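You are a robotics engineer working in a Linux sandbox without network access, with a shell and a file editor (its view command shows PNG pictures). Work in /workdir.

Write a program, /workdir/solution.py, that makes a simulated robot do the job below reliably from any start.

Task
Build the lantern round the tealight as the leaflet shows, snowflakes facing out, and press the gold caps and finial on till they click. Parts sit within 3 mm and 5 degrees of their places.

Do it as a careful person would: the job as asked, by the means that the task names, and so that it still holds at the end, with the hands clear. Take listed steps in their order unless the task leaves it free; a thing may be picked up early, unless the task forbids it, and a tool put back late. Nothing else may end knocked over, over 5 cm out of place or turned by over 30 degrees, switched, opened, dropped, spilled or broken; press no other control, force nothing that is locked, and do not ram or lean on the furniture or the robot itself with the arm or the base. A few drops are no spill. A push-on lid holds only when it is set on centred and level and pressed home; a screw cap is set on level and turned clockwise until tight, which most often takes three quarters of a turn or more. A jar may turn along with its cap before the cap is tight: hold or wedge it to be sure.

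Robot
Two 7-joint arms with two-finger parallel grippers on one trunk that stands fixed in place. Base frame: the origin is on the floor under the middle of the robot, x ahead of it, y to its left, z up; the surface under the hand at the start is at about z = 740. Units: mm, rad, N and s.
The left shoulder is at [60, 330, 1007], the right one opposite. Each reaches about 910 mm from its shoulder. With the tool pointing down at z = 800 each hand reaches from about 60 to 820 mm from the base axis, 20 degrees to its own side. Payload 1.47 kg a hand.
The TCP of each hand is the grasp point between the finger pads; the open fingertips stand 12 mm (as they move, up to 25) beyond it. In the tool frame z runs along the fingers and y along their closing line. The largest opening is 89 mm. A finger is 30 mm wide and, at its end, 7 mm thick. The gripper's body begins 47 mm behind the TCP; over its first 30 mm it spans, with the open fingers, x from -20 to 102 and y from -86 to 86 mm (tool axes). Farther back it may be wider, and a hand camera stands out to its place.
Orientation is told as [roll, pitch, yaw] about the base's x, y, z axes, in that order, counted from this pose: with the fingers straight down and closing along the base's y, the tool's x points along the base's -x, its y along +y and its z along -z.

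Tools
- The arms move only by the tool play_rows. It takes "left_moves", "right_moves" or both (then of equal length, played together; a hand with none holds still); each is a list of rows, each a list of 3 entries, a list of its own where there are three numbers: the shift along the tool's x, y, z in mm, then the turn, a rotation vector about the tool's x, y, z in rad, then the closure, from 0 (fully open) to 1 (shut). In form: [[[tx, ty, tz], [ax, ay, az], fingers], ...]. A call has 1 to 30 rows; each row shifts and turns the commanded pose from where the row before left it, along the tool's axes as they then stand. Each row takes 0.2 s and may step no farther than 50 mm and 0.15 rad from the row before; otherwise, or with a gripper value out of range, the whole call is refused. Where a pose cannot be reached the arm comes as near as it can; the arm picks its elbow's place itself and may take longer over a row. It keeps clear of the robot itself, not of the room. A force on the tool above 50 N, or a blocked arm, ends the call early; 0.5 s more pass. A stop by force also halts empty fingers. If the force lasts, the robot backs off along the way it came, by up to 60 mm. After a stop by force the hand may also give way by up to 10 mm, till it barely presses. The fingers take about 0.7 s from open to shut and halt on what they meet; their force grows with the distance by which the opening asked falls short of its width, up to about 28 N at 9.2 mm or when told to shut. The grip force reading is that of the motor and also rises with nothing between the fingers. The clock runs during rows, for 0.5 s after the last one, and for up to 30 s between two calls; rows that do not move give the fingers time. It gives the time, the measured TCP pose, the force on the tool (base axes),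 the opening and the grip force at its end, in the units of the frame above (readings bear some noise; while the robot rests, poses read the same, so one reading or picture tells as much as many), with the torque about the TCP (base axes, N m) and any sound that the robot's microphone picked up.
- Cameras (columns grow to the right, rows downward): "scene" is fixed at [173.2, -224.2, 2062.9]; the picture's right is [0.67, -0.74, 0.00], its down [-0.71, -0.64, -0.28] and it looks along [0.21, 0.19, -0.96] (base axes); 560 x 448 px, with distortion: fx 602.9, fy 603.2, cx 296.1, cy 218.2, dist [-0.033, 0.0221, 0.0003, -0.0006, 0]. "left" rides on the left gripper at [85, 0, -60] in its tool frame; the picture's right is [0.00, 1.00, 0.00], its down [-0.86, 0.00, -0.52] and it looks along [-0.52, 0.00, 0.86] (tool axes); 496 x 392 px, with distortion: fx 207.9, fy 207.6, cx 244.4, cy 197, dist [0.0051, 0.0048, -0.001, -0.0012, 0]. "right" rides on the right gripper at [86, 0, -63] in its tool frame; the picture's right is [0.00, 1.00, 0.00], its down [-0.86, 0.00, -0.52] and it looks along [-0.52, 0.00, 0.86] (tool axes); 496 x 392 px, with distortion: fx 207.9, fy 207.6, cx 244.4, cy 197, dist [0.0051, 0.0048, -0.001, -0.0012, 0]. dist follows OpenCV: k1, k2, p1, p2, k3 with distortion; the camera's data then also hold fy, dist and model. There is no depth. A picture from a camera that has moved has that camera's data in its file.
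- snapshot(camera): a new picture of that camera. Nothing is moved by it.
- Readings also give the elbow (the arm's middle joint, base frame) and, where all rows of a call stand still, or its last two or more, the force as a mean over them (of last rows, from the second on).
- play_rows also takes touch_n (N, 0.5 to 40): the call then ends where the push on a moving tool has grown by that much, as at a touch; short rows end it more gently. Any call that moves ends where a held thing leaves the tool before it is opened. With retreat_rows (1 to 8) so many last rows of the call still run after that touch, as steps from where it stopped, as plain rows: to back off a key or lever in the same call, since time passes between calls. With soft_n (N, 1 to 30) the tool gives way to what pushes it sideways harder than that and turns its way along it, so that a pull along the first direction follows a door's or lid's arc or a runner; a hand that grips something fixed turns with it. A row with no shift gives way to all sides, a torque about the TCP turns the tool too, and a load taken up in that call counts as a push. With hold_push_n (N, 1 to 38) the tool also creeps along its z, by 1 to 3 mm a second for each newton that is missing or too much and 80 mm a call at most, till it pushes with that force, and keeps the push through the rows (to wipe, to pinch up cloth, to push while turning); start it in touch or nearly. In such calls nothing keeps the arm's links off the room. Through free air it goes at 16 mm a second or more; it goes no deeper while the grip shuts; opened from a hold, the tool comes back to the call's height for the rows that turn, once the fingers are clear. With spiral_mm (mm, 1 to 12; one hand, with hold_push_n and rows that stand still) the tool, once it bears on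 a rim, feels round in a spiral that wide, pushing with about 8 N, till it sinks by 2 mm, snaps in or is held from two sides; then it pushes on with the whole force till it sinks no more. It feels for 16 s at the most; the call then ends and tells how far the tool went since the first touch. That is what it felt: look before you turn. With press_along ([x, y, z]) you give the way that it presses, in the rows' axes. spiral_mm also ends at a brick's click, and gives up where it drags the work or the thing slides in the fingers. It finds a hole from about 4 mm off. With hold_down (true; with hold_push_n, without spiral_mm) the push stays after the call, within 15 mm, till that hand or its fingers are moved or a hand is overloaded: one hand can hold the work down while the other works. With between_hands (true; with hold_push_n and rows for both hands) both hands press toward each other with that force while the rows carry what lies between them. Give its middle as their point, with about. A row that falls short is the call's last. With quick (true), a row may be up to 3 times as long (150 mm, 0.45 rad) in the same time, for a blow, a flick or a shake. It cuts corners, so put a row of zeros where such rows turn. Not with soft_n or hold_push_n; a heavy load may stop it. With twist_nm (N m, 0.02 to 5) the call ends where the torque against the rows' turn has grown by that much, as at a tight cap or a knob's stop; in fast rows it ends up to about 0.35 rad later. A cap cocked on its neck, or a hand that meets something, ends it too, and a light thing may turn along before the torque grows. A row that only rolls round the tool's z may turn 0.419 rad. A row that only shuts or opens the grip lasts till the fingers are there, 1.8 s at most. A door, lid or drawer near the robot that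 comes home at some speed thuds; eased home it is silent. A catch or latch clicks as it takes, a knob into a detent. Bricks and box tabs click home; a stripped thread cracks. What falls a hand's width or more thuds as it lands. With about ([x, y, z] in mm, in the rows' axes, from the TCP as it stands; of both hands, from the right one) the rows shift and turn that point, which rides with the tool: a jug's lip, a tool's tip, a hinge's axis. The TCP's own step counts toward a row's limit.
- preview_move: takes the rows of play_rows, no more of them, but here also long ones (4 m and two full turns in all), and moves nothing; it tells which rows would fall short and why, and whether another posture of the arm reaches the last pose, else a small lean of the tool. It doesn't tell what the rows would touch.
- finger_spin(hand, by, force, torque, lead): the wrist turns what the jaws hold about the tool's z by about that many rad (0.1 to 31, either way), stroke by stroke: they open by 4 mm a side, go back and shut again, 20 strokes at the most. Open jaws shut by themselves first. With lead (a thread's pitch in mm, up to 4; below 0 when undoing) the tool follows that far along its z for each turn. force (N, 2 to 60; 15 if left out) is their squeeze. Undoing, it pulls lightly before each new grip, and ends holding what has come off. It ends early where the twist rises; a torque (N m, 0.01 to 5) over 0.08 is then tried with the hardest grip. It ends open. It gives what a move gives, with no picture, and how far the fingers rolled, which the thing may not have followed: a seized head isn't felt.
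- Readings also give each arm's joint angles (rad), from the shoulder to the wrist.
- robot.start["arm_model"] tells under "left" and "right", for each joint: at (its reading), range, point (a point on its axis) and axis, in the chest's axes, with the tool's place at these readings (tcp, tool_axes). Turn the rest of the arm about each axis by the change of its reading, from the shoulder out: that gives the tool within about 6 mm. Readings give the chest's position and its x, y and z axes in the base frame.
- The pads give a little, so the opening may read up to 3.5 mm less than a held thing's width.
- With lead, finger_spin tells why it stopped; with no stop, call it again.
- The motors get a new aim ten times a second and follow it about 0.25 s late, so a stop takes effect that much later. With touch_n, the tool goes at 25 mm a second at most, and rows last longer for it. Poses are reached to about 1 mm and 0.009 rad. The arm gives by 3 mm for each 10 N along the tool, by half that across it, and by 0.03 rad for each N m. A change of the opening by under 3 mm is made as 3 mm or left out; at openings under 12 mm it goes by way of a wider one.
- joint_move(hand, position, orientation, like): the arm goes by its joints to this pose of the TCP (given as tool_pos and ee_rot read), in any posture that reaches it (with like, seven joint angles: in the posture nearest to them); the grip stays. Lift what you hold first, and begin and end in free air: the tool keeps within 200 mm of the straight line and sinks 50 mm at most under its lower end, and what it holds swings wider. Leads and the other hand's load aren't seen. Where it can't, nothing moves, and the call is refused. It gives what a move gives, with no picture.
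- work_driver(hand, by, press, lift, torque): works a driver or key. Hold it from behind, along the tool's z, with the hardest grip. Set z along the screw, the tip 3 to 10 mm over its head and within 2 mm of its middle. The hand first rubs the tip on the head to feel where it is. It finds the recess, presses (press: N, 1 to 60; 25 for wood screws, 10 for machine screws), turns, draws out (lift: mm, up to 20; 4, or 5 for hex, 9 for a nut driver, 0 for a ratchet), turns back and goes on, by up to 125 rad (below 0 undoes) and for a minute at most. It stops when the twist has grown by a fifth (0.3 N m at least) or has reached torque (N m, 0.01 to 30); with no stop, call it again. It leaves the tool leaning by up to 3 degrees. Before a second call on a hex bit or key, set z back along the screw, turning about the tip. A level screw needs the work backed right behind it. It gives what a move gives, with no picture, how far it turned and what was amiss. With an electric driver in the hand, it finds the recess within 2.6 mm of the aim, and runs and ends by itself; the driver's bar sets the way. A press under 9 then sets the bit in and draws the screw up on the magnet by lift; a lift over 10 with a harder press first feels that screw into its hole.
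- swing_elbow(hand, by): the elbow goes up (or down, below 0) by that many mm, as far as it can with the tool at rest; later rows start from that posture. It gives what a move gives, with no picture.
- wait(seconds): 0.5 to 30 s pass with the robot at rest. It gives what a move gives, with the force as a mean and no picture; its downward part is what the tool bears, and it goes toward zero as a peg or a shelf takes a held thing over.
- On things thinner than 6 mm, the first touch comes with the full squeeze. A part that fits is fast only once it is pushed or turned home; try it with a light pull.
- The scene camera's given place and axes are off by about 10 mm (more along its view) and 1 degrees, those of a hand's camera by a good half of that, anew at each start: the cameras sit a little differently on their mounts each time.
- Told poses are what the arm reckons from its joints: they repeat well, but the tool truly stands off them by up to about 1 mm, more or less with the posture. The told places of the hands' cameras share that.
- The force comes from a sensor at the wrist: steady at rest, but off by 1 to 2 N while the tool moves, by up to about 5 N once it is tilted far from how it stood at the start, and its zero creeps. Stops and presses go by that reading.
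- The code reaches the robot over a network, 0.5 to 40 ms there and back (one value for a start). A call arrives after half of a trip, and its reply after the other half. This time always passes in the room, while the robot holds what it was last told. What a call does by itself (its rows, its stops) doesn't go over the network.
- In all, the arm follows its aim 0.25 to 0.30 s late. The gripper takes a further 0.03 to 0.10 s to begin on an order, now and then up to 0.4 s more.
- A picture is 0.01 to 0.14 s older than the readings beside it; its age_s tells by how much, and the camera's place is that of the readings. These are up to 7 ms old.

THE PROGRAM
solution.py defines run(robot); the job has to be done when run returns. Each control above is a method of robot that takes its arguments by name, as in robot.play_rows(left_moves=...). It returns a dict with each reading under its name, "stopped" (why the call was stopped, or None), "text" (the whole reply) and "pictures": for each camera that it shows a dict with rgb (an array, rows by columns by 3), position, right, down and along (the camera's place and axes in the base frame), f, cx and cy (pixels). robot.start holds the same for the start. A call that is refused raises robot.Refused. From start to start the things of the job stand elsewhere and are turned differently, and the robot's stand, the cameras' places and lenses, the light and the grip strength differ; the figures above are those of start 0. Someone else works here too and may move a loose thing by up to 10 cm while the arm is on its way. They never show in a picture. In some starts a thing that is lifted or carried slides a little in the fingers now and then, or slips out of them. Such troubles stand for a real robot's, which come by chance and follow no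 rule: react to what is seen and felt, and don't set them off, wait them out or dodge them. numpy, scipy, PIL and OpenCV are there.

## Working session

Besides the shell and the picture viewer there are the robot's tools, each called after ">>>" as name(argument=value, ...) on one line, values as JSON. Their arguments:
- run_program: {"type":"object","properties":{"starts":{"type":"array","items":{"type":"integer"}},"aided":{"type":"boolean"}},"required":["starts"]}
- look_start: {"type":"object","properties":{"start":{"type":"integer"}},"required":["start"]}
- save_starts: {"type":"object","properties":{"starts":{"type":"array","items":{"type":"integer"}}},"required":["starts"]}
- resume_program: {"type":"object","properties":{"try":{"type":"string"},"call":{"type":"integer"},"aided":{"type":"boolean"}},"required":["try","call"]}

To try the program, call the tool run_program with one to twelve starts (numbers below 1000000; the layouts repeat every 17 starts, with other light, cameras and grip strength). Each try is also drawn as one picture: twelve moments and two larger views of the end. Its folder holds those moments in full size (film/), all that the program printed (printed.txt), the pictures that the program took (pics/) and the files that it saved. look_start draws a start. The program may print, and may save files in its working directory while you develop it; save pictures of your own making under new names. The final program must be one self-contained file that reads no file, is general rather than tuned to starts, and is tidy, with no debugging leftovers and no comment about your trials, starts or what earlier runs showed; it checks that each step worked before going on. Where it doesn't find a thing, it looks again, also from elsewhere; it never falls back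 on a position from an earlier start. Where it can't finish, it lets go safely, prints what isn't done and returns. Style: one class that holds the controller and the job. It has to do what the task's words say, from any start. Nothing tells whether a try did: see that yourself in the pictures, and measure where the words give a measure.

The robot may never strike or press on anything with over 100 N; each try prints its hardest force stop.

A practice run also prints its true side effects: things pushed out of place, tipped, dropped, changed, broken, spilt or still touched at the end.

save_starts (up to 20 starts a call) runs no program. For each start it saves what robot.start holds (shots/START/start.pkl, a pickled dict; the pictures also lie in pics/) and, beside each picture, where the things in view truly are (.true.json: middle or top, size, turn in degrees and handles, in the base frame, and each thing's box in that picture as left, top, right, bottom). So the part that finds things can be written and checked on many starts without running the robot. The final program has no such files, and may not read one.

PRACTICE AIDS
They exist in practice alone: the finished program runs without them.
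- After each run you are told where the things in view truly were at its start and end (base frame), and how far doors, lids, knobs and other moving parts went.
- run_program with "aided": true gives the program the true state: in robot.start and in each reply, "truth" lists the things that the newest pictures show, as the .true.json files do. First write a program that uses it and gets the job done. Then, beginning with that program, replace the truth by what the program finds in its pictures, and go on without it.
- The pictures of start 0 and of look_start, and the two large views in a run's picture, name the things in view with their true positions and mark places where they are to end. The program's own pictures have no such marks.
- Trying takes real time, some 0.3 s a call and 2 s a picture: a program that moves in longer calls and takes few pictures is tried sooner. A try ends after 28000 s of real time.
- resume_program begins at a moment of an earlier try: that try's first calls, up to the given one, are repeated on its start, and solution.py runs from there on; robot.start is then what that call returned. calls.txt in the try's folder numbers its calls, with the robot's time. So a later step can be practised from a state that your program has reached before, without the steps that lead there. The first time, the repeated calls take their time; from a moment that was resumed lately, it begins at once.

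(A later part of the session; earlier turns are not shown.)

```bash
cd /workdir; cat src/85_skills.py src/75_finding.py src/99_run.py
```

```text
    # ------------------------------------------------------------ taking and setting down

    def sight_part(self, hand, part, shift, turn):
        """Corrects a part's pose by a picture from the hand that goes for it."""
        before, views = part.pose, [self.look(hand)]
        sights = self.refine(part, views, shift, turn, (5, 3, 2, 2))
        distance, angle = apart(before @ pose(part.kind.middle), part.pose @ pose(part.kind.middle))
        self.log("sight", part.kind.name, hand.name, support(sights), distance, angle, sights=sights)
        return support(sights) > 0.4 and distance < 5

    def grasp(self, hand, part, hold, width, shift=(2, 2, 0.4), turn=(0.003, 0.003, 0.04)):
        """Brings the fingers round a part and shuts them; tells whether it was still there to be had."""
        self.set_fingers(hand, width + SPARE)
        self.travel(hand, part.pose @ inv(hold) @ up(-BACK))
        if not self.sight_part(hand, part, shift, turn):
            return False
        tool = part.pose @ inv(hold)
        part.tried.append(tool)
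        if (self.move(hand, [tool @ up(8 - BACK), tool], 5, touch_n=5)
                and self.sight_part(hand, part, np.multiply(shift, 0.4), np.multiply(turn, 0.4))):
            self.settle(hand, part.pose @ inv(hold), within=0.7)
            found = self.set_fingers(hand, 0)
            self.log("width", found)
            if max(width - 2.5, 0.7) < found < width + 1.5:
                hand.part, hand.hold, hand.width, part.tried = part, hold, width, []
                return True
        self.back_off(hand, width)
        return False

    def back_off(self, hand, width):
        """Opens the fingers and draws them back."""
        self.set_fingers(hand, width + SPARE)
        self.move(hand, [hand.aim @ up(-8), hand.aim @ up(-BACK)], 15)

    def release(self, hand):
        hand.part.pose, hand.part = self.tool(hand) @ hand.hold, None
        self.back_off(hand, hand.width)

    def pick(self, choice):
        """Takes a part where it rests and lifts it."""
        hand, part, hold = choice.hand, choice.part, choice.hold
        if part.kind is PANEL:
            hold = hold @ inv(choice.pose) @ part.pose
        else:
            part.pose = choice.pose
        self.make_room(hand, [part.pose @ inv(hold) @ up(-back) for back in (0, BACK)])
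        if not self.grasp(hand, part, hold, choice.width):
            self.lose(part)
            raise Trouble(f"the {part.kind.name} was not where it had been seen")
        hand.hold = choice.hold
        self.move(hand, [up(LIFT) @ hand.aim], 8)

    def set_down(self, hand):
        """Sets the held part on a free spot of the mat: upright, or else on its side."""
        part, kind = hand.part, hand.part.kind
        upright, sides = round_about(24) @ kind.rests[0], [rest for rest in kind.rests if abs(rest[2, 2]) < 0.1]
        for rests in (upright, np.reshape(sides, (-1, 1, 4, 4)) @ kind.symmetry):
            goals = (self.free_spots(part)[:, None] @ rests.reshape(-1, 4, 4)).reshape(-1, 4, 4)
            best = self.best_goal(hand, goals, LIFT) if len(goals) else None
            if best is not None:
                break
        else:
            raise Trouble(f"the {kind.name} cannot be set down as it is held")
        tool = goals[best] @ inv(hand.hold)
        self.make_room(hand, [tool, tool @ up(-BACK)])
        self.travel(hand, up(LIFT) @ tool)
        self.measure(hand, [self.look(hand)])
        self.move(hand, [up(8) @ goals[best] @ inv(hand.hold)], 10)
        self.lower(hand, 12, 1, 3)
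        self.log("set down", goals[best][:3, 3], goals[best][:3, 2], self.height(hand, goals[best]))
        self.release(hand)

    def hand_over(self, giver, seat):
        """Passes the held part to the other hand, in a grasp that brings it nearer to its seat."""
        taker, part, kind = self.other(giver), giver.part, giver.part.kind
        cost = self.onward(part, seat, True)[int(taker is self.hands[1])]
        cost[~self.fit_together(kind, giver.hold, giver.width)] = np.inf
        for grasp in cost.argsort()[:min(12, np.isfinite(cost).sum())]:
            place = self.meeting(giver, inv(kind.tools[grasp]))
            if place is not None:
                break
        else:
            raise Trouble(f"the {kind.name} cannot be passed on")
        self.log("hand over", giver.name, cost[grasp], place[:3, 3], place[:3, 2])
        self.make_room(giver, [place @ inv(giver.hold)])
        self.travel(giver, place @ inv(giver.hold))
        self.measure(giver, [self.look(giver)])
        part.pose = self.tool(giver) @ giver.hold
        if not self.grasp(taker, part, inv(kind.tools[grasp]), kind.widths[grasp], 1.5, 0.015):
            raise Trouble(f"the {taker.name} hand missed the {kind.name}")
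        self.release(giver)

    # ------------------------------------------------------------ building

    def observe(self, hand, tools, target):
        """Sets the other hand where it sees a point from the side while this one works there."""
        watcher = self.other(hand)
        joints = postures(hand.arm, np.array(tools))[0]
        busy = arm_boxes(hand.arm, joints, self.carried(hand)).reshape(-1, 4, 4)
        covers = box_planes(np.concatenate([self.things(), self.body(hand, load=False)]))
        spots, joints, cost = self.viewpoints(watcher, target, (230, 300), (-1.1, -0.75, 0.75, 1.1))
        eyes = (spots @ inv(watcher.camera.pose))[:, :3, 3]
        across = abs(unit(eyes - target) @ hand.aim[:3, 1])
        cost = (cost / 3 - 4 * np.minimum(across, 0.8) + norm(eyes - target, axis=1) / 150
                + abs(joints - self.reading(watcher, "joint angles")).sum(1) / 12)
        clear = clearance(arm_boxes(watcher.arm, joints, self.carried(watcher)), busy, 40) > 35
        order = [i for i in cost.argsort()
                 if clear[i] and across[i] > 0.35 and not blocked(target[None], eyes[i], covers)[0]]
        for i in order[:4]:
            with suppress(Trouble):
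                self.travel(watcher, spots[i])
                return True
        self.make_room(hand, tools)
        return False

    def measure(self, hand, views):
        """Fits the lantern and the held part to the views; returns the base's pose as this hand has it."""
        kind, tool = hand.part.kind, self.tool(hand)
        chains = [[hand.camera, link(inv(tool))] if view.hand is hand else world_chain(view, 1.0) for view in views]
        base, built = link(self.base.pose, (1.5, 1.5, 0.6), (0.002, 0.002, 0.01)), []
        for view, chain in zip(views, chains):
            built.append(self.sight(view, BASE.rods, chain + [base], [self.base]))
            built += [self.sight(view, part.kind.shape, chain + [base, link(part.seat)], [part])
                      for part in self.parts if part.seat is not None and part.kind is not PANEL]
        fit(built, (5, 3, 2, 2))
        pads = up(fingertip(hand.width) - 8)

        def trial(slip, freedom):
            grip = [link(pads @ slip, np.multiply(freedom, (0.5, 0, 0.4)) + (0, 0.3, 0), (0.005, 0.01 * freedom, 0.005)),
                    link(inv(pads) @ hand.hold)]
            sights = [self.sight(view, kind.shape, [link(chained(chain) @ tool)] + grip)
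                      for view, chain in zip(views, chains)]
            fit(sights, (5, 3, 2, 2))
            return Record(share=support(sights), hold=chained(grip), sights=sights)

        best = trial(EYE, 1)
        first = best.share
        if best.share < kind.seen or len(views) > 1:
            slips = [pose((x, 0, z), (0, turn, 0)) for x, z, turn in product((0, 5, -5), (0, 5), (0, 0.1, -0.1, 0.25, -0.25))]
            slipped = max((trial(slip, 5) for slip in slips), key=lambda each: each.share)
            best = slipped if slipped.share > best.share + 0.05 else best
        change = inv(pads) @ best.hold @ inv(hand.hold) @ pads
        self.log("measure", len(views), "support", first, best.share, support(built), "grip", change[:3, 3], turn_of(change) * 1000,
                 "base", (base.pose - self.base.pose)[:3, 3], sights=best.sights + built)
        moved = norm(apply(best.hold, kind.shape.points) - apply(hand.hold, kind.shape.points), axis=1).max()
        hand.hold = best.hold
        return Record(base=base.pose, sure=moved < 2.5 and best.share > kind.seen - 0.1)

    def lower(self, hand, depth, stride, push):
        """Goes straight down till the hand pushes that hard; tells whether it went all the way."""
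        return self.move(hand, [up(-depth) @ hand.aim], stride, touch_n=push)

    def height(self, hand, goal):
        """How far the held part is over its goal."""
        return (self.tool(hand) @ hand.hold - goal)[2, 3]

    def enter(self, hand, goal, tries):
        """Feels for the way in, always at the likeliest spot that no touch has ruled out."""
        kind = hand.part.kind
        spots = np.array(list(product(np.arange(-4, 4.1, 0.5), np.arange(-4, 4.1, 0.5), [0])))
        chance = np.exp(-norm(spots, axis=1) ** 2 / 3)
        fits = norm(spots[:, None] - spots, axis=2) < kind.play
        for _ in range(tries):
            mouth = pose(spots[(fits @ chance).argmax()] + (0, 0, kind.entry + 2.5)) @ goal @ inv(hand.hold)
            self.move(hand, [up(2) @ mouth, mouth], 6)
            self.settle(hand, mouth, hand.hold[:3, 3])
            self.lower(hand, min(kind.entry, 7) + 2.5, 1, 3.5)
            offset = (self.tool(hand) @ hand.hold - goal)[:3, 3] - (0, 0, kind.entry)
            self.log("entered", offset, self.reading(hand, "wrist_force"))
            if offset[2] < -3:
                return True
            chance[norm((spots - offset)[:, :2], axis=1) < kind.play] *= 0.15
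            self.move(hand, [up(3) @ hand.aim])
        return False

    def seat_home(self, hand, goal):
        """Slides a part that has found its way in down to its seat; tells whether it got there."""
        for push in (4, 8, 14):
            if self.height(hand, goal) > 12:
                self.lower(hand, self.height(hand, goal) - 5, 5, push + 3)
            if self.height(hand, goal) < 12:
                self.lower(hand, max(self.height(hand, goal), 0) + 3, 1, push)
            self.log("seated", self.height(hand, goal), self.reading(hand, "wrist_force"), (self.tool(hand) @ hand.hold - goal)[:2, 3])
            if self.height(hand, goal) < 2.8:
                return True
            self.measure(hand, [self.look(hand)])
            self.move(hand, [up(self.height(hand, goal) + 2) @ goal @ inv(hand.hold)])
        return False

    def press(self, hand, goal, clicks):
        """Presses the held part down, harder step by step, till there are more clicks than these."""
        for push in (8, 15, 22, 29, 34, 38, 38):
            if self.clicks > clicks:
                break
            self.move(hand, [hand.aim] * 5, hold_push_n=push, press_along=(-hand.aim[2, :3]).tolist())
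            hand.aim = self.tool(hand)
            self.log("press", push, self.height(hand, goal), self.reading(hand, "wrist_force"), self.state.get("heard"))
        return self.clicks > clicks

    def place(self, hand, seat):
        """Brings the held part down on its seat and lets go of it."""
        part, kind, clicks = hand.part, hand.part.kind, self.clicks
        for watched in (False, True):
            home = self.base.pose @ seat @ inv(hand.hold)
            hover = up(kind.entry + HOVER) @ home
            tools = [hover, home, home @ up(-BACK)]
            self.make_room(hand, tools)
            self.travel(hand, hover)
            views = [self.look(hand)]
            if watched and self.observe(hand, tools, (up(kind.entry + HOVER + 2) @ self.base.pose @ seat)[:3, 3]):
                views.append(self.look(self.other(hand)))
            seen = self.measure(hand, views)
            goal = seen.base @ seat
            self.follow(seen.base)
            if (seen.sure or watched) and self.best_goal(hand, goal[None], kind.entry) is not None:
                if self.enter(hand, goal, 10 if watched else 4):
                    break
        else:
            raise Trouble(f"the {kind.name} does not find its way in")
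        if not (self.press(hand, goal, clicks) if kind in (CAP, FINIAL) else self.seat_home(hand, goal)):
            self.move(hand, [up(kind.entry + HOVER - self.height(hand, goal)) @ hand.aim], 8)
            raise Trouble(f"the {kind.name} does not go home")
        self.release(hand)
        part.seat, part.pose = seat, self.base.pose @ seat

    def follow(self, base):
        """Moves the lantern, as it is known, level to where its base was seen."""
        shift = (base - self.base.pose)[:3, 3] * (1, 1, 0)
        moved = pose(shift) @ self.base.pose @ yawed(turn_of(inv(self.base.pose) @ base)[2])
        for part in self.parts:
            if part.seat is not None:
                part.pose = moved @ part.seat

    def install(self, kind, seat):
        """Gets a part of this kind onto a seat, going on from whatever each step has left."""
        trouble = None
        for _ in range(16):
            hand = next((hand for hand in self.hands if hand.part), None)
            try:
                if not hand:
                    if self.missing(kind) > 0:
                        self.search(kind)
                    if not self.loose(kind):
                        break
                    self.pick(self.choose(self.loose(kind), seat))
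                    continue
                seats = seat @ kind.symmetry
                best = self.best_goal(hand, self.base.pose @ seats, kind.entry + HOVER)
                if best is not None:
                    return self.place(hand, seats[best])
                if kind is PANEL:
                    self.hand_over(hand, seat)
                else:
                    self.set_down(hand)
            except Trouble as error:
                trouble = error
                self.log("TROUBLE", error)
        raise trouble or Trouble(f"no {kind.name} is to be found")

    def build(self):
        for kind, seats in STEPS:
            for seat in sorted(seats, key=lambda seat: -(self.base.pose @ seat)[0, 3]):
                if not any(part.kind is kind and part.seat is not None and norm((part.seat - seat)[:3, 3]) < 5
                           for part in self.parts):
                    self.install(kind, seat)
                    self.checkpoint(kind.name)

    def run(self):
        try:
            if not self.base:
                self.take_stock(self.calibrate())
                self.checkpoint("stock")
            self.build()
        except Trouble as trouble:
            print(f"Not finished: {trouble}.")
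        for hand in self.hands:
            self.park(hand)

    # ------------------------------------------------------------ finding things

    def on_mat(self, points, margin=0.0):
        return (abs(apply(inv(self.mat.pose), points)[..., :2]) < np.add(MAT_HALF, margin)).all(-1)

    def ground(self, point):
        """The height of the mat or the table under a point."""
        return self.mat.pose[2, 3] + MAT_THICKNESS * self.on_mat(point)

    def nearest(self, views, point, count):
        """Those views that show a point from nearest by."""
        seen = [(apply(chained(world_chain(view)), point), view) for view in views]
        seen = [(norm(at), view) for at, view in seen if at[2] > 20 and in_picture(view, project(view, at), 20)]
        return [view for _, view in sorted(seen, key=lambda pair: pair[0])[:count]]

    def find_leaflet(self, views):
        """The box of the leaflet: in the leaning plane behind the mat where its colours agree best."""
        across, behind = np.arange(-450, 451, 5.0), np.arange(0, 150, 4.0)
        page = np.stack(np.meshgrid([0.0], across, np.arange(20, 300, 6.0), indexing="ij"), -1)[0]
        foot, lean = self.mat.pose @ pose((MAT_HALF[0], 0, 0)), pitched(LEAFLET_LEAN)
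        colour = np.array([(votes(views, apply(foot @ pose((gap, 0, 0)) @ lean, page))[[GREEN, WOOD]] ** 3).sum((0, 2))
                           for gap in behind])
        planes = list(product(behind, np.arange(-0.25, 0.25, 0.01)))
        rows = np.array([np.round((gap - slope * across) / 4) for gap, slope in planes], int)
        agreed = colour[rows.clip(0, len(behind) - 1), np.arange(len(across))]
        best = agreed.sum(1).argmax()
        middle = np.average(across, weights=agreed[best] ** 2 + 1e-6)
        gap, slope = planes[best]
        return foot @ pose((gap, 0, 0)) @ yawed(slope) @ lean @ box((-5, 150), (middle - 245, middle + 265), (0, 340))

    def map_room(self, views, height):
        """Finds the mat, the leaflet behind it and the cloth beside it; returns the colour maps."""
        maps = ColourMaps(views, (600, 0), (400, 640))
        patches = maps.patches(maps[height + MAT_THICKNESS][BLUE] > 0.5)
        if not patches or (abs(patches[0][2] - MAT_HALF) > 40).any():
            raise Trouble("the mat is not to be seen")
        self.mat = Record(kind=MAT, pose=up(height) @ patches[0][1])
        leaflet = self.find_leaflet(views)
        beside = ~self.on_mat(maps.grid, 25) & ~within(maps.grid + (0, 0, height + 20), grown(leaflet, 25)[None])
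        cloths = [up(height) @ place @ box(*half, (0, 60), 10)
                  for area, place, half in maps.patches(beside & (maps[height + 20][GREEN] > 0.5)) if area > 2500]
        self.furnish([leaflet] + cloths, height)
        return maps

    def candidates(self, kind, rests, maps, count, beyond=0):
        """Where on the mat, or that far beyond it, the colours hint at a part; the best first."""
        found, on_mat, table = [], self.on_mat(maps.grid), self.mat.pose[2, 3]
        around = self.on_mat(maps.grid, beyond) & ~within(maps.grid + (0, 0, table + 2), self.furniture)
        for height, allowed in ((MAT_THICKNESS, on_mat), (0, around & ~on_mat)):
            if allowed.any():
                found += maps.peaks(kind, yawed(turn_of(self.mat.pose)[2]) @ rests, table + height,
                                    count, 22, allowed)
        return sorted(found, key=lambda peak: -peak[1])[:count]

    def free(self, part):
        """Whether a part would be clear of all others."""
        others = [other.pose @ other.kind.boxes for other in self.parts if other is not part]
        return clearance((part.pose @ part.kind.boxes)[None], np.concatenate(others))[0] > -5

    def best_fit(self, kind, starts, views):
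        """A part fitted to the views from each of these poses: the best one, and its support."""
        parts = [Record(kind=kind, pose=start, seat=None, tried=[]) for start in starts]
        shares = [support(self.refine(part, views, (4, 4, 0.4), (0.002, 0.002, 0.1), (4, 3, 2, 2, 2)))
                  for part in parts]
        return parts[np.argmax(shares)], max(shares)

    def look_closer(self, point, distances, count=3):
        """Pictures from round a point, by whichever hand gets there."""
        views = []
        for hand in sorted(self.hands, key=lambda hand: norm(hand.arm.points[0] - point)):
            if len(views) < count:
                views += self.circle(hand, point, distances, count)
        return views

    def find(self, kind, maps, count, beyond):
        """Looks for that many parts of a kind, and adds those that it finds to the known ones."""
        found = []
        for starts, score in self.candidates(kind, kind.rests, maps, 2 * count + 1, beyond):
            views = self.nearest(maps.views, apply(starts[0], kind.middle), 10)
            if views and self.free(Record(kind=kind, pose=starts[0])):
                part, share = self.best_fit(kind, starts, views)
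                found.append(Record(part=part, share=share, score=score + share, starts=starts))
        for guess in sorted(found, key=lambda guess: -guess.score):
            part, share = guess.part, guess.share
            if not count or guess.score < 0.8 or not self.free(part):
                continue
            self.parts.append(part)
            if share < 0.6:
                views = self.look_closer(apply(part.pose, kind.middle), (210, 250))
                self.parts.pop()
                part, share = self.best_fit(kind, [part.pose, *guess.starts], views)
                self.parts += [part] * int(share > 0.55)
            self.log("found", kind.name, part.pose[:3, 3], float(guess.score), guess.share, share)
            count -= int(share > 0.55)

    def greenness(self, panel, views):
        """How much greener a panel looks from its y side than from the other."""
        points, total = apply(panel.pose, PANEL.face), 0
        others = box_planes(self.things([panel], furniture=False))
        for view in views:
            eye = inv(chained(world_chain(view)))[:3, 3]
            shares = votes([view], points[None])[:, 0] @ ~blocked(points, eye, others) / len(points)
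            facing = unit(eye - points.mean(0)) @ panel.pose[:3, 1]
            total += (shares[GREEN] - shares[GREY] - shares[LIGHT]) * np.sign(facing) * (abs(facing) > 0.15)
        return total

    def face_snowflakes(self, panel, views):
        """Turns a panel's pose so that its y points to the green side with the snowflakes."""
        green = self.greenness(panel, views)
        if abs(green) < 0.6:
            green += self.greenness(panel, self.look_closer(apply(panel.pose, PANEL.middle), (210, 250), 4))
        self.log("green", float(green))
        if green < 0:
            panel.pose = panel.pose @ yawed(np.pi)

    def find_gold(self, maps, count):
        """Looks closely at gold spots till it knows that many more caps or finials."""
        spots = [starts[0, :3, 3] for starts, _ in self.candidates(CAP, EYE[None], maps, count + 3, 130)]
        views = []
        for spot in spots:
            if count and self.free(Record(kind=CAP, pose=pose(spot))):
                close = [view for view in self.nearest(views, spot, 3) if norm(view.tool[:3, 3] - spot) < 120]
                if len(close) < 3:
                    self.parts.append(Record(kind=FINIAL, pose=pose(spot)))
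                    close = self.look_closer(spot + (0, 0, 8), (160, 190))
                    self.parts.pop()
                    views += close
                part = self.identify(spot, close)
                if part and self.free(part):
                    self.parts.append(part)
                    count -= 1

    def identify(self, spot, views):
        """The gold part at a spot: the kind, and the way it rests, that fit the views best."""
        def trial(kind, start, reaches):
            part = Record(kind=kind, pose=start, seat=None, tried=[])
            sights = self.refine(part, views, (3, 3, 0.4), (0.02, 0.02, 0.25), reaches)
            return support(sights) + 2 * gold_overlap(sights), part, sights

        if not views:
            return None
        trials = [trial(kind, pose(spot) @ rest, (6, 4, 3)) for kind in (CAP, FINIAL) for rest in kind.rests]
        trials = [trial(part.kind, part.pose, (3, 2, 2)) for _, part, _ in sorted(trials, key=lambda t: -t[0])[:8]]
        score, part, sights = max(trials, key=lambda t: t[0])
        self.log("gold", spot, *[f"{p.kind.name[0]}{np.degrees(np.arccos(p.pose[2,2])):.0f}/{np.degrees(np.arctan2(p.pose[1,2],p.pose[0,2])):.0f}:{s:.2f}" for s, p, _ in sorted(trials, key=lambda t: -t[0])], sights=sights)
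        return part if score > 1.4 else None

    def calibrate(self):
        """Finds the base, and from it how each camera truly sits on its hand; returns the views."""
        left, right = self.hands
        views = self.survey(right) + self.survey(left)
        for hand in self.hands:
            hand.white = table_colour([view for view in views if view.hand is hand])
        found = self.candidates(BASE, BASE.rests, self.map_room(views, TABLE_HEIGHT), 1)
        if not found:
            raise Trouble("the base is not to be seen")
        self.base = Record(kind=BASE, pose=found[0][0][0], seat=EYE)
        self.parts = [self.base]
        self.furniture = np.concatenate([self.furniture, [self.mat.pose @ box(*MAT_HALF, (0, 108))]])
        close = [view for hand in (left, right)
                 for view in self.circle(hand, self.base.pose[:3, 3] + (0, 0, 16), (215, 250, 290), 7)]
        sights = self.refine(self.base, close, (15, 15, 3), (0.001, 0.001, 0.1), (16, 12, 8, 6, 4, 3, 2, 2))
        self.log("base", self.base.pose[:3, 3], len(close), support(sights))
        if len(close) < 10 or support(sights) < 0.6:
            raise Trouble("the base is not seen well enough")
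        for hand in self.hands:
            hand.camera = link(hand.camera.pose)
        for view in views:
            view.colours = None
        return views + close

    def take_stock(self, views):
        """Finds the room and the parts, and notes the stands that the posts and panels leave behind."""
        maps = self.map_room(views, self.base.pose[2, 3] - MAT_THICKNESS)
        self.refine(self.mat, views, (4, 4, 0.2), (0.0005, 0.0005, 0.02), (4, 3, 2, 2))
        self.furniture = np.concatenate([self.furniture, self.mat.pose @ MAT.boxes])
        maps = ColourMaps(views, self.mat.pose[:2, 3], np.add(MAT_HALF, 130))
        for kind, count, beyond in ((FRAME, 1, 130), (ROOF, 1, 130), (TEALIGHT, 1, 130), (POST, 4, 0), (PANEL, 4, 0)):
            self.find(kind, maps, count, beyond)
        self.holders = np.array([part.pose @ part.kind.stand for part in self.parts if part.kind in (POST, PANEL)])
        for panel in self.loose(PANEL):
            self.face_snowflakes(panel, views)
        self.find_gold(maps, 5)

    def loose(self, kind):
        return [part for part in self.parts if part.kind is kind and part.seat is None]

    def missing(self, kind):
        """How many parts of a kind are not known to be anywhere."""
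        return len(dict((step.name, seats) for step, seats in STEPS)[kind.name]) - sum(
            part.kind is kind for part in self.parts)

    def lose(self, part):
        """Forgets where a part is, but for where to start looking."""
        for hand in self.hands:
            if hand.part is part:
                part.pose, hand.part = self.tool(hand) @ hand.hold, None
        self.parts = [other for other in self.parts if other is not part]
        self.last_seen = apply(part.pose, part.kind.middle)

    def search(self, kind):
        """Looks for missing parts of a kind: round where one was last, then all over the table."""
        for attempt in range(self.last_seen is None, 3):
            if attempt == 0:
                views = self.look_closer(np.r_[self.last_seen[:2], self.ground(self.last_seen)], (270, 320), 4)
            else:
                views = [view for hand in self.hands for view in self.survey(hand, 40 * (attempt - 1))]
            maps = ColourMaps(views, self.mat.pose[:2, 3], np.add(MAT_HALF, 130))
            if kind in (CAP, FINIAL):
                self.find_gold(maps, self.missing(CAP) + self.missing(FINIAL))
            else:
                known = len(self.parts)
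                self.find(kind, maps, self.missing(kind), 130)
                for panel in self.parts[known:] * (kind is PANEL):
                    self.face_snowflakes(panel, views)
            if self.missing(kind) <= 0:
                break
        self.last_seen = None

def run(robot):
    LanternBuilder(robot).run()
```

```bash
cd /workdir; cat src/50_vision.py; cat dev/plan.py dev/mock.py dev/devlib.py dev/full.py dev/mk.sh
```

```text
# ---------------------------------------------------------------- fitting shapes to pictures

def link(value, shift=0.0, turn=0.0):
    """A pose in a chain, which a fit may change by about that much along and about its axes."""
    sigma = np.r_[np.ones(3) * shift, np.ones(3) * turn]
    return Record(pose=value, prior=value, sigma=sigma, spread=sigma)


def chained(chain):
    result = EYE
    for part in chain:
        result = result @ part.pose
    return result


def project(view, points):
    """Pixels of points given in the camera's frame."""
    x, y = (points[..., i] / np.maximum(points[..., 2], 1.0) for i in (0, 1))
    k1, k2, p1, p2, k3 = view.distortion
    r2 = np.minimum(x * x + y * y, 4.0)
    gain = 1 + r2 * (k1 + r2 * (k2 + r2 * k3))
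    bent = (x * gain + 2 * p1 * x * y + p2 * (r2 + 2 * x * x),
            y * gain + 2 * p2 * x * y + p1 * (r2 + 2 * y * y))
    return np.stack(bent, -1) * view.focal + view.centre


def in_picture(view, pixels, rim=4):
    return ((pixels > rim) & (pixels < np.array(view.image.shape[1::-1]) - 1 - rim)).all(-1)


def sample(image, pixels):
    """An image's values at pixels, which come as rows by columns by two."""
    return cv2.remap(image, pixels.astype(np.float32), None, cv2.INTER_CUBIC,
                     borderMode=cv2.BORDER_REPLICATE)


def outline(view, shape, placed, covers):
    """The edge points of a shape that the view shows; covers are boxes in the camera's frame."""
    eye = inv(placed)[:3, 3]
    facing = (shape.normals * (eye - shape.points)[:, None]).sum(-1) > 0
    shown = np.flatnonzero((facing[:, 0] != facing[:, 1]) | (facing.all(1) & shape.crease))
    for planes in shape.planes:
        shown = shown[~blocked(shape.points[shown], eye, planes[None])]
    points = apply(placed, shape.points[shown])
    keep = (points[:, 2] > 20) & in_picture(view, project(view, points))
    return shown[keep & ~blocked(points, np.zeros(3), box_planes(covers))]


def nearest_edges(view, pixels, normals, reach):
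    """For each pixel, the offset along its normal to a clear edge, and that edge's contrast."""
    steps = np.arange(-reach - 2, reach + 2.01, 0.5)
    line = pixels[:, None] + steps[:, None] * normals[:, None]
    tangent = (normals[:, ::-1] * (1, -1))[:, None]
    profile = sum(sample(view.image, line + k * tangent) for k in (-1, 0, 1)).clip(0) / 3
    slopes = gaussian_filter1d(profile, 1.2, axis=1, order=1, mode="nearest")
    level = gaussian_filter1d(profile, 2.5, axis=1, mode="nearest")
    slope = norm(slopes, axis=2)
    contrast = norm(slopes / (level + 0.004) ** 0.55, axis=2)[:, 1:-1]
    peak = ((slope[:, 1:-1] >= slope[:, :-2]) & (slope[:, 1:-1] > slope[:, 2:])
            & (abs(steps[1:-1]) <= reach))
    score = peak * contrast * np.exp(-0.5 * (steps[1:-1] / (0.8 * reach)) ** 2)
    rows, best = np.arange(len(pixels)), score.argmax(1)
    a, b, c = (slope[rows, best + k] for k in (0, 1, 2))
    offset = steps[best + 1] + 0.25 * (a - c) / np.minimum(a - 2 * b + c, -1e-9)
    return offset, (peak * contrast)[rows, best]


def edge_equations(sight, free, reach):
    """Edge offsets of one sight, their weights, and their slopes against the free links."""
    view, shape, placed = sight.view, sight.shape, chained(sight.chain)
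    shown = outline(view, shape, placed, sight.covers)
    slopes = np.zeros((len(shown), len(free), 6))
    if not len(shown):
        return np.zeros(0), np.zeros(0), slopes
    points = apply(placed, shape.points[shown])
    pixels = project(view, points)
    ahead = project(view, points + 0.1 * shape.along[shown] @ placed[:3, :3].T)
    normals = unit(ahead - pixels)[:, ::-1] * (1, -1)
    offset, contrast = nearest_edges(view, pixels, normals, reach)
    pull = np.stack([((project(view, points + 0.01 * axis) - pixels) * normals).sum(1) / 0.01
                     for axis in np.eye(3)], 1)
    frame = EYE
    for part in sight.chain:
        frame = frame @ part.pose
        if id(part) in free:
            local = pull @ frame[:3, :3]
            slopes[:, list(free).index(id(part))] = (
                np.c_[local, np.cross(apply(inv(frame), points), local)] * part.sigma)
    return offset, np.clip((contrast - 0.015) / 0.04, 0, 1), slopes


def fit(sights, reaches=(6, 4, 3, 2, 2)):
    """Moves the links of the sights' chains till the shapes' edges lie on the pictures' edges.

    Each sight is told its support: for each shown edge point, whether an edge is there.
    """
    free = {id(part): part for sight in sights for part in sight.chain if part.sigma.any()}
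    for reach in reaches:
        equations = [edge_equations(sight, free, reach) for sight in sights]
        offset, weight, slopes = (np.concatenate(column) for column in zip(*equations))
        slopes = slopes.reshape(len(offset), 6 * len(free))
        moved = np.array([inv(part.prior) @ part.pose for part in free.values()])
        sigma = np.array([part.sigma for part in free.values()])
        moved = (np.c_[moved[:, :3, 3], turn_of(moved)] / np.maximum(sigma, 1e-9)) * (sigma > 0)
        step = np.zeros(slopes.shape[1])
        for scale in reach / np.array([1.5, 2.5, 4, 5, 5]):
            robust = weight / (1 + ((offset - slopes @ step) / scale) ** 2) ** 2 / 0.6 ** 2
            normal = slopes.T @ (slopes * robust[:, None]) + np.eye(len(step))
            step = np.linalg.solve(normal, slopes.T @ (robust * offset) - moved.ravel())
        for part, change in zip(free.values(), step.reshape(-1, 6) * sigma):
            part.pose = part.pose @ pose(change[:3], change[3:])
    for part, spread in zip(free.values(), np.sqrt(np.diag(inv(normal))).reshape(-1, 6) * sigma):
        part.spread = spread
    for sight, (offset, weight, slopes) in zip(sights, equations):
        miss = offset - slopes.reshape(len(offset), len(step)) @ step
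        sight.support = (weight > 0) & (abs(miss) < 0.8)


def world_chain(view, play=0.5):
    """The links from a view's camera to the base frame; the told pose may be a little off."""
    return [view.hand.camera, link(EYE, play, play / 250), link(inv(view.tool))]


def support(sights):
    """The share of the shown edge points at which the pictures have an edge."""
    found = np.concatenate([sight.support for sight in sights])
    return found.sum() / (len(found) + 4)


# ---------------------------------------------------------------- colours

def table_colour(views):
    """The colour of the bright, plain table top in these views."""
    pixels = np.concatenate([view.image[:230:3, ::3].reshape(-1, 3) for view in views])
    logs = np.log(pixels + 1e-3)
    level = logs.mean(1)
    plain = abs(logs - level[:, None]).max(1) < 0.3
    return np.median(pixels[plain & (level > np.percentile(level, 60))], 0)


def colours_of(view):
    """A colour class for each pixel; those behind the robot are hidden."""
    if view.colours is None:
        red, green, blue = cv2.split(cv2.GaussianBlur(view.image, (0, 0), 0.7) / view.hand.white + 0.004)
        warm, cold = np.log(red / green), np.log(blue / green)
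        plain = (abs(warm) < 0.2) & (abs(cold) < 0.2)
        classes = np.select(
            [plain & (green > 0.58), plain, (warm < -0.25) & (cold > 0.28), warm < -0.35,
             (warm > 0.05) & (cold < -0.85), (warm > 0.12) & (cold < -0.25)],
            [LIGHT, GREY, BLUE, GREEN, GOLD, WOOD], OTHER).astype(np.uint8)
        rows, columns = np.mgrid[2:classes.shape[0]:4, 2:classes.shape[1]:4]
        rays = np.c_[(np.c_[columns.ravel(), rows.ravel()] - view.centre) / view.focal, np.ones(rows.size)]
        bodies = box_planes(chained(world_chain(view)) @ view.bodies)
        hidden = blocked(400 * rays, np.zeros(3), bodies).reshape(rows.shape).astype(np.uint8)
        hidden = cv2.resize(cv2.dilate(hidden, None), classes.shape[::-1], interpolation=cv2.INTER_NEAREST)
        view.colours = np.where(hidden, HIDDEN, classes).astype(np.uint8)
    return view.colours


def votes(views, points):
    """For each colour class and each of a grid of points, the share of the views that see it there."""
    counts = np.zeros((8,) + points.shape[:2], np.float32)
    for view in views:
        seen = apply(chained(world_chain(view)), points)
        pixels = np.where(seen[..., 2:] > 20, project(view, seen), -9).astype(np.float32)
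        classes = cv2.remap(colours_of(view), pixels, None, cv2.INTER_NEAREST, borderValue=HIDDEN)
        counts += classes == np.arange(8)[:, None, None]
    return counts / (counts[1:].sum(0) + 0.5)


def gold_overlap(sights):
    """How well a round part's silhouettes and the gold around them cover each other."""
    common = either = 0
    for sight in sights:
        pixels = project(sight.view, apply(chained(sight.chain), sight.shape.points))
        colours = colours_of(sight.view)
        inside = np.zeros(colours.shape, np.uint8)
        cv2.fillConvexPoly(inside, cv2.convexHull(np.int32(pixels * 16)), 1, shift=4)
        around = cv2.dilate(inside, None, iterations=6) > 0
        common += (inside & (colours == GOLD)).sum()
        either += (around & (colours != HIDDEN) & ((inside > 0) | (colours == GOLD))).sum()
    return common / (either + 1)


class ColourMaps(dict):
    """Colour votes over a level rectangle, worked out for each height that is asked for."""

    def __init__(self, views, middle, half):
        self.views = views
        axes = [np.arange(m - h, m + h, CELL) for m, h in zip(middle, half)]
        self.grid = np.stack(np.meshgrid(*axes, [0.0], indexing="ij"), -1)[:, :, 0]

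    def __missing__(self, height):
        self[height] = votes(self.views, self.grid + (0, 0, height))
        return self[height]

    def patches(self, mask):
        """Area, pose and half sizes of the rectangle round each patch of a mask."""
        found = []
        for contour in cv2.findContours(mask.astype(np.uint8), cv2.RETR_EXTERNAL, cv2.CHAIN_APPROX_NONE)[0]:
            middle, sizes, angle = cv2.minAreaRect(np.float32(self.grid[contour[:, 0, 1], contour[:, 0, 0], :2]))
            quarters = round(angle / 90)
            found.append((cv2.contourArea(contour) * CELL ** 2,
                          pose((*middle, 0)) @ yawed(np.radians(angle - 90 * quarters)),
                          np.roll(sizes, quarters) / 2))
        return sorted(found, key=lambda patch: -patch[0])

    def peaks(self, kind, rests, ground, count, spacing, allowed=True):
        """Where a part's probes agree best with the colours: the three best poses there, and a score."""
        scores = np.zeros((len(rests),) + self.grid.shape[:2], np.float32)
        for (score, rest), (colours, point, weight) in product(zip(scores, rests), kind.probes):
            x, y, z = apply(rest, point)
            layer = self[4 * round((ground + z) / 4)][colours].sum(0)
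            score += weight * cv2.warpAffine(
                layer, np.float32([[1, 0, -y / CELL], [0, 1, -x / CELL]]), layer.shape[::-1])
        scores = gaussian_filter(scores, (0, 1, 1))
        best, found = scores.max(0) * allowed, []
        while len(found) < count and best.max() > 0.1:
            at = np.unravel_index(best.argmax(), best.shape)
            likely = rests[scores[:, at[0], at[1]].argsort()[:-4:-1]]
            found.append((pose(self.grid[at] + (0, 0, ground)) @ likely, best[at]))
            best[norm(self.grid - self.grid[at], axis=2) < spacing] = 0
        return found

# kinematic dry run of the whole job on true layouts
from data import *
import time,sys
load('truth.py'); globals().update({k:v for k,v in G.items() if not k.startswith('__')})
np.set_printoptions(precision=1)
def world(k):
    b0,views,d=calibrated(k)
    try: fur,mat=pickle.load(open(f'/tmp/fur{k}.pkl','rb'))
    except Exception:
        for h in b0.hands: h.white=table_colour([v for v in views[:8] if v.hand is h])
        b0.map_room(views,740); b0.refine(b0.mat,views,(4,4,0.2),(0.0005,0.0005,0.02),(4,3,2,2))
        fur,mat=np.concatenate([b0.furniture,b0.mat.pose@MAT.boxes]),b0.mat.pose; pickle.dump((fur,mat),open(f'/tmp/fur{k}.pkl','wb'))
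    r=Mock(k); b=LanternBuilder(r); truth_world(b,d['truth']); b.furniture=fur; b.mat=Record(kind=MAT,pose=mat)
    b.holders=np.array([p.pose@p.kind.stand for p in b.parts if p.kind in(POST,PANEL)])
    for p in b.parts:
        if p.kind is FINIAL: p.pose=p.pose@up(0)
    b.look=lambda h:None; b.sight_part=lambda *a:True
    b.measure=lambda h,v:Record(base=b.base.pose,sure=True)
    g=b.grasp
    def grasp(h,p,hold,w,*a):
        r.minw[h.name]=w; return g(h,p,hold,w,*a)
    b.grasp=grasp
    def press(h,goal,c): return True
    b.press=press; b.checkpoint=lambda t:0
    r.st['stopped']=None
    return b,r
if __name__=='__main__':
  for k in map(int,sys.argv[1:]):
    b,r=world(k); t0=time.time(); L=[]
    def log(*a,**kw):
        if a[0]=='choice': L.append(f"{a[1][:3]}{a[2][0].upper()}{a[3]:.0f}"+'*'*bool(a[-1]))
        elif a[0] in('set down','hand over'): L.append(a[0].replace(' ',''))
        elif a[0]=='TROUBLE' and (not L or L[-1]!=f'[{a[1]}]'): L.append(f'[{a[1]}]')
    b.log=log
    try: b.build()
    except Trouble as t: L.append('FAILED')
    print(k,' '.join(L),f"t{r.st['time']:.0f} cpu{time.time()-t0:.0f}",flush=True)
import pickle,glob,json,numpy as np
np.set_printoptions(precision=2,suppress=True,linewidth=200)
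G={}
def load(*extra):
    src=''.join(open(f).read() for f in sorted(glob.glob('/workdir/src/*.py')))+''.join(open('/workdir/dev/'+e).read() for e in extra)
    open('/tmp/built.py','w').write(src)
    exec(compile(src,'/tmp/built.py','exec'),G); return G
class Mock:
    class Refused(Exception): pass
    def __init__(s,k):
        s.start=pickle.load(open(f'/workdir/shots/{k}/start.pkl','rb')); s.st=dict(s.start); s.st.pop('pictures')
        s.arm={h:G['make_arm'](s.start['arm_model'][h],s.start) for h in('left','right')}
        s.T={h:G['pose'](s.st[h+'_tool_pos'],G['Rotation'].from_euler('xyz',s.st[h+'_ee_rot']).as_rotvec())@G['DOWN'] for h in s.arm}
        s.minw={'left':0,'right':0}
    def play_rows(s,**k):
        for h in s.arm:
            rows=k.get(h+'_moves')
            if not rows: continue
            assert len(rows)<=30
            for t,r,g in rows:
                assert np.linalg.norm(t)<=50 and np.linalg.norm(r)<=0.15,(t,r)
                s.T[h]=s.T[h]@G['pose'](t,r); s.st['time']+=0.2
            s.st['time']+=0.5
            s.st[h+'_grip_width']=max(88.8*(1-g),s.minw[h]); s.st[h+'_tool_pos']=s.T[h][:3,3].tolist()
            s.st[h+'_ee_rot']=G['Rotation'].from_matrix((s.T[h]@G['DOWN'])[:3,:3]).as_euler('xyz').tolist()
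            q,c=G['postures'](s.arm[h],s.T[h][None]); s.st[h+'_joint angles']=q[0].tolist(); s.st[h+'_elbow']=G['forward'](s.arm[h],q)[1][0,3].tolist()
        s.st=dict(s.st); return s.st
    def preview_move(s,**k): return {'text':'ok'}
    def swing_elbow(s,**k): return s.st

import pickle,os,time as _time,traceback
np.set_printoptions(precision=1,suppress=True,linewidth=200)
_KINDS={k.name:k for k in (MAT,BASE,TEALIGHT,POST,PANEL,FRAME,CAP,ROOF,FINIAL)}
class _P(pickle.Pickler):
    def persistent_id(s,o):
        if isinstance(o,Record) and any(o is k for k in _KINDS.values()): return o.name
class _U(pickle.Unpickler):
    def persistent_load(s,p): return _KINDS[p]
class Proxy:
    def __init__(s,r,b): s.r=r; s.b=b; s.n=0; s.start=r.start; s.Refused=r.Refused; s.f=open('trace.txt','w')
    def __getattr__(s,name):
        fn=getattr(s.r,name)
        def call(**k):
            s.n+=1; r=fn(**k); s.last=r; s.b.note(r)
            h='left' if 'left_moves' in k or k.get('hand')=='left' else 'right'
            extra={a:v for a,v in k.items() if not a.endswith('_moves')}
            if name=='snapshot': s.f.write(f"{s.n} snap {k['camera']}\n")
            elif h+'_tool_pos' in r:
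                s.f.write(f"{s.n} t{r['time']:.1f} {name} {h} {len(k.get(h+'_moves',[]))} {extra} {r[h+'_tool_pos']} F{r[h+'_wrist_force']} w{r[h+'_grip_width']} {r['stopped'] or ''} {r.get('sound') or ''}\n")
            s.f.flush(); return r
        return call
def _drawn(sights,half=75,sc=2,tag=''):
    v=sights[0].view; U=[];S=[]
    for s in sights:
        T=chained(s.chain); sh=outline(v,s.shape,T,s.covers)
        U.append(project(v,apply(T,s.shape.points[sh]))); sup=getattr(s,'support',[])
        S.append(sup if len(sup)==len(sh) else np.full(len(sh),2))
    s=sights[0]; P=project(v,apply(chained(s.chain),s.shape.points)); c=(P.min(0)+P.max(0))/2
    half=int(np.clip((P.max(0)-P.min(0)).max()*0.5+25,50,190)); sc=300/(2*half)
    c=np.clip(np.round(c),0,[495,391]).astype(int); U=np.vstack(U); S=np.hstack(S)
    im=np.pad((255*v.image.clip(0,1)**(0.75/2.2)).astype(np.uint8),((half,half),(half,half),(0,0)))[c[1]:c[1]+2*half,c[0]:c[0]+2*half]
    im=cv2.resize(im,(300,300),interpolation=cv2.INTER_CUBIC)
    for u,ok in zip((U-c+half+0.5)*sc-0.5,S):
        if abs(u).max()<999: cv2.circle(im,tuple(np.round(u*16).astype(int).tolist()),12,[(255,0,0),(0,255,0),(255,255,0)][int(ok)],-1,cv2.LINE_AA,4)
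    cv2.putText(im,str(tag),(4,14),0,0.45,(255,255,0),1)
    return im
class Dev(LanternBuilder):
    def __init__(s,r):
        s.truth={}; s.logf=open('log.txt','w'); s.t0=_time.time(); s.k=0
        for d in ('ck','ov','vw'): os.makedirs(d,exist_ok=True)
        p=Proxy(r,s)
        if r.start['time']>0:
            d=_U(open(open('/workdir/dev/resume.txt').read().strip(),'rb')).load()
            p.n=d.pop('calls'); s.__dict__.update(d); s.robot=p; s.state=r.start; s.resumed=True
        else:
            super().__init__(p); s.note(r.start); s.resumed=False
    def note(s,r):
        for t in r.get('truth') or []:
            s.truth[(t['name'],)+tuple(np.round(np.array(t['centre'])/12))]=t
    def dump(s):
        d={k:v for k,v in s.__dict__.items() if k not in('robot','logf','t0','resumed')}; d['calls']=s.robot.n
        d['state']={k:v for k,v in s.state.items() if k!='pictures'}
        return d
    def checkpoint(s,tag):
        _P(open(f'ck/{s.robot.n}.pkl','wb')).dump(s.dump()); s.log('== CK',tag,f"t{s.state['time']:.0f} real{_time.time()-s.t0:.0f}")
    def look(s,hand):
        v=super().look(hand); v.n=s.robot.n; d=s.dump()
        d={k:x for k,x in d.items() if k not in('views','truth')}
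        _P(open(f'vw/{v.n}.pkl','wb')).dump(dict(b=d,hand=hand.name,pic=s.robot.last['pictures'][hand.name],truth=s.robot.last.get('truth')))
        return v
    def log(s,*a,sights=None):
        s.logf.write(f'{s.robot.n} '+' '.join(f'{x:.2f}' if isinstance(x,float) else str(x) for x in a)+'\n'); s.logf.flush()
        if sights:
            for v in {id(x.view):x.view for x in sights}.values():
                s.k+=1; cv2.imwrite(f'ov/{v.n:04d}_{s.k}.png',_drawn([x for x in sights if x.view is v],tag=f'{v.n} {a[0]} {v.hand.name}')[...,::-1])
def run(robot):
    b=Dev(robot)
    try: b.run()
    except Exception: b.log(traceback.format_exc()); raise
    b.log('END',f"t{b.state['time']:.0f} real{_time.time()-b.t0:.0f}")
#!/bin/sh
# mk.sh [dev file ...]: builds solution.py from src, with dev files appended
cd /workdir; cat src/*.py > solution.py
for f in "$@"; do cat dev/$f >> solution.py; done
python -c "import ast;ast.parse(open('solution.py').read())" && wc -l solution.py
```

```bash
cd /workdir; sh dev/mk.sh devlib.py full.py
```

```text
1636 solution.py
```

>>> run_program(starts=[13,16])

```text
start 13: the program ran to its end; ended at 613 s after 334 calls; force stops 0; side effects: none; picture: runs/020_start13/film.png
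truly, at the start (base frame, mm): battery tealight middle [493.0, -51.0, 765.0], turned -176.0 degrees; grooved post middle [505.0, 180.0, 798.0], turned -90.0 degrees; snowflake panel middle [639.0, 155.0, 798.0], turned -90.0 degrees; grooved post middle [505.0, 125.0, 798.0], turned -90.0 degrees; snowflake panel middle [639.0, 40.0, 798.0], turned -90.0 degrees; grooved post middle [505.0, 70.0, 798.0], turned -90.0 degrees; snowflake panel middle [729.0, 155.0, 798.0], turned -90.0 degrees; grooved post middle [505.0, 15.0, 798.0], turned -90.0 degrees; snowflake panel middle [729.0, 40.0, 798.0], turned -90.0 degrees; crown frame middle [705.0, -280.0, 759.0], turned -90.0 degrees; lantern roof middle [705.0, -410.0, 774.0], turned -90.0 degrees; corner cap middle [465.0, -452.0, 756.0], turned -151.0 degrees; corner cap middle [505.0, -357.0, 756.0], turned 46.0 degrees; corner cap middle [614.0, -339.0, 756.0], turned 11.0 degrees; corner cap middle [495.0, -405.0, 756.0], turned -90.0 degrees; pointed finial middle [463.0, -296.0, 758.0], turned -178.0 degrees
truly, at the end (base frame, mm): battery tealight middle [660.0, -122.0, 782.0], turned 155.0 degrees; grooved post middle [703.0, -108.0, 776.0], turned -115.0 degrees; snowflake panel middle [639.0, 155.0, 798.0], turned -90.0 degrees; grooved post middle [706.0, -76.0, 815.0], turned -91.0 degrees; snowflake panel middle [639.0, 40.0, 798.0], turned -90.0 degrees; grooved post middle [615.0, -75.0, 815.0], turned -91.0 degrees; snowflake panel middle [729.0, 155.0, 798.0], turned -90.0 degrees; grooved post middle [705.0, -168.0, 815.0], turned -90.0 degrees; snowflake panel middle [729.0, 40.0, 798.0], turned -90.0 degrees; crown frame middle [705.0, -280.0, 759.0], turned -90.0 degrees; lantern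 roof middle [705.0, -410.0, 774.0], turned -90.0 degrees; corner cap middle [465.0, -452.0, 756.0], turned -151.0 degrees; corner cap middle [505.0, -357.0, 756.0], turned 46.0 degrees; corner cap middle [614.0, -339.0, 756.0], turned 11.0 degrees; corner cap middle [495.0, -405.0, 756.0], turned -90.0 degrees; pointed finial middle [463.0, -294.0, 758.0], turned 93.0 degrees
Not finished: no post is to be found.

start 16: the program ran to its end; ended at 737 s after 446 calls; force stops 0; side effects: lantern post2 is still touched; picture: runs/020_start16/film.png
truly, at the start (base frame, mm): battery tealight middle [512.0, 81.0, 765.0], turned 149.0 degrees; grooved post middle [505.0, 330.0, 798.0], turned -90.0 degrees; snowflake panel middle [639.0, 305.0, 798.0], turned -90.0 degrees; grooved post middle [505.0, 275.0, 798.0], turned -90.0 degrees; snowflake panel middle [639.0, 190.0, 798.0], turned -90.0 degrees; grooved post middle [505.0, 220.0, 798.0], turned -90.0 degrees; snowflake panel middle [729.0, 305.0, 798.0], turned -90.0 degrees; grooved post middle [505.0, 165.0, 798.0], turned -90.0 degrees; snowflake panel middle [729.0, 190.0, 798.0], turned -90.0 degrees; crown frame middle [705.0, -130.0, 759.0], turned -90.0 degrees; lantern roof middle [705.0, -260.0, 774.0], turned -90.0 degrees; corner cap middle [559.0, -139.0, 756.0], turned 175.0 degrees; corner cap middle [639.0, -293.0, 756.0], turned -180.0 degrees; corner cap middle [786.0, -182.0, 756.0], turned -87.0 degrees; corner cap middle [495.0, -255.0, 756.0], turned -90.0 degrees; pointed finial middle [466.0, 17.0, 758.0], turned -16.0 degrees
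truly, at the end (base frame, mm): battery tealight middle [656.0, 27.0, 782.0], turned 10.0 degrees; grooved post middle [706.0, 68.0, 815.0], turned 174.0 degrees; snowflake panel middle [640.0, 305.0, 798.0], turned -90.0 degrees; grooved post middle [615.0, 77.0, 815.0], turned -96.0 degrees; snowflake panel middle [640.0, 190.0, 798.0], turned -90.0 degrees; grooved post middle [605.0, -13.0, 941.0], turned 174.0 degrees; snowflake panel middle [730.0, 305.0, 798.0], turned -90.0 degrees; grooved post middle [696.0, -23.0, 815.0], turned -96.0 degrees; snowflake panel middle [730.0, 190.0, 798.0], turned -90.0 degrees; crown frame middle [705.0, -130.0, 759.0], turned -90.0 degrees; lantern roof middle [705.0, -260.0, 774.0], turned -90.0 degrees; corner cap middle [559.0, -139.0, 756.0], turned 175.0 degrees; corner cap middle [609.0, -209.0, 756.0], turned 178.0 degrees; corner cap middle [786.0, -182.0, 756.0], turned -87.0 degrees; corner cap middle [495.0, -255.0, 756.0], turned -90.0 degrees; pointed finial middle [467.0, 19.0, 758.0], turned 73.0 degrees
Not finished: the post does not go home.
```

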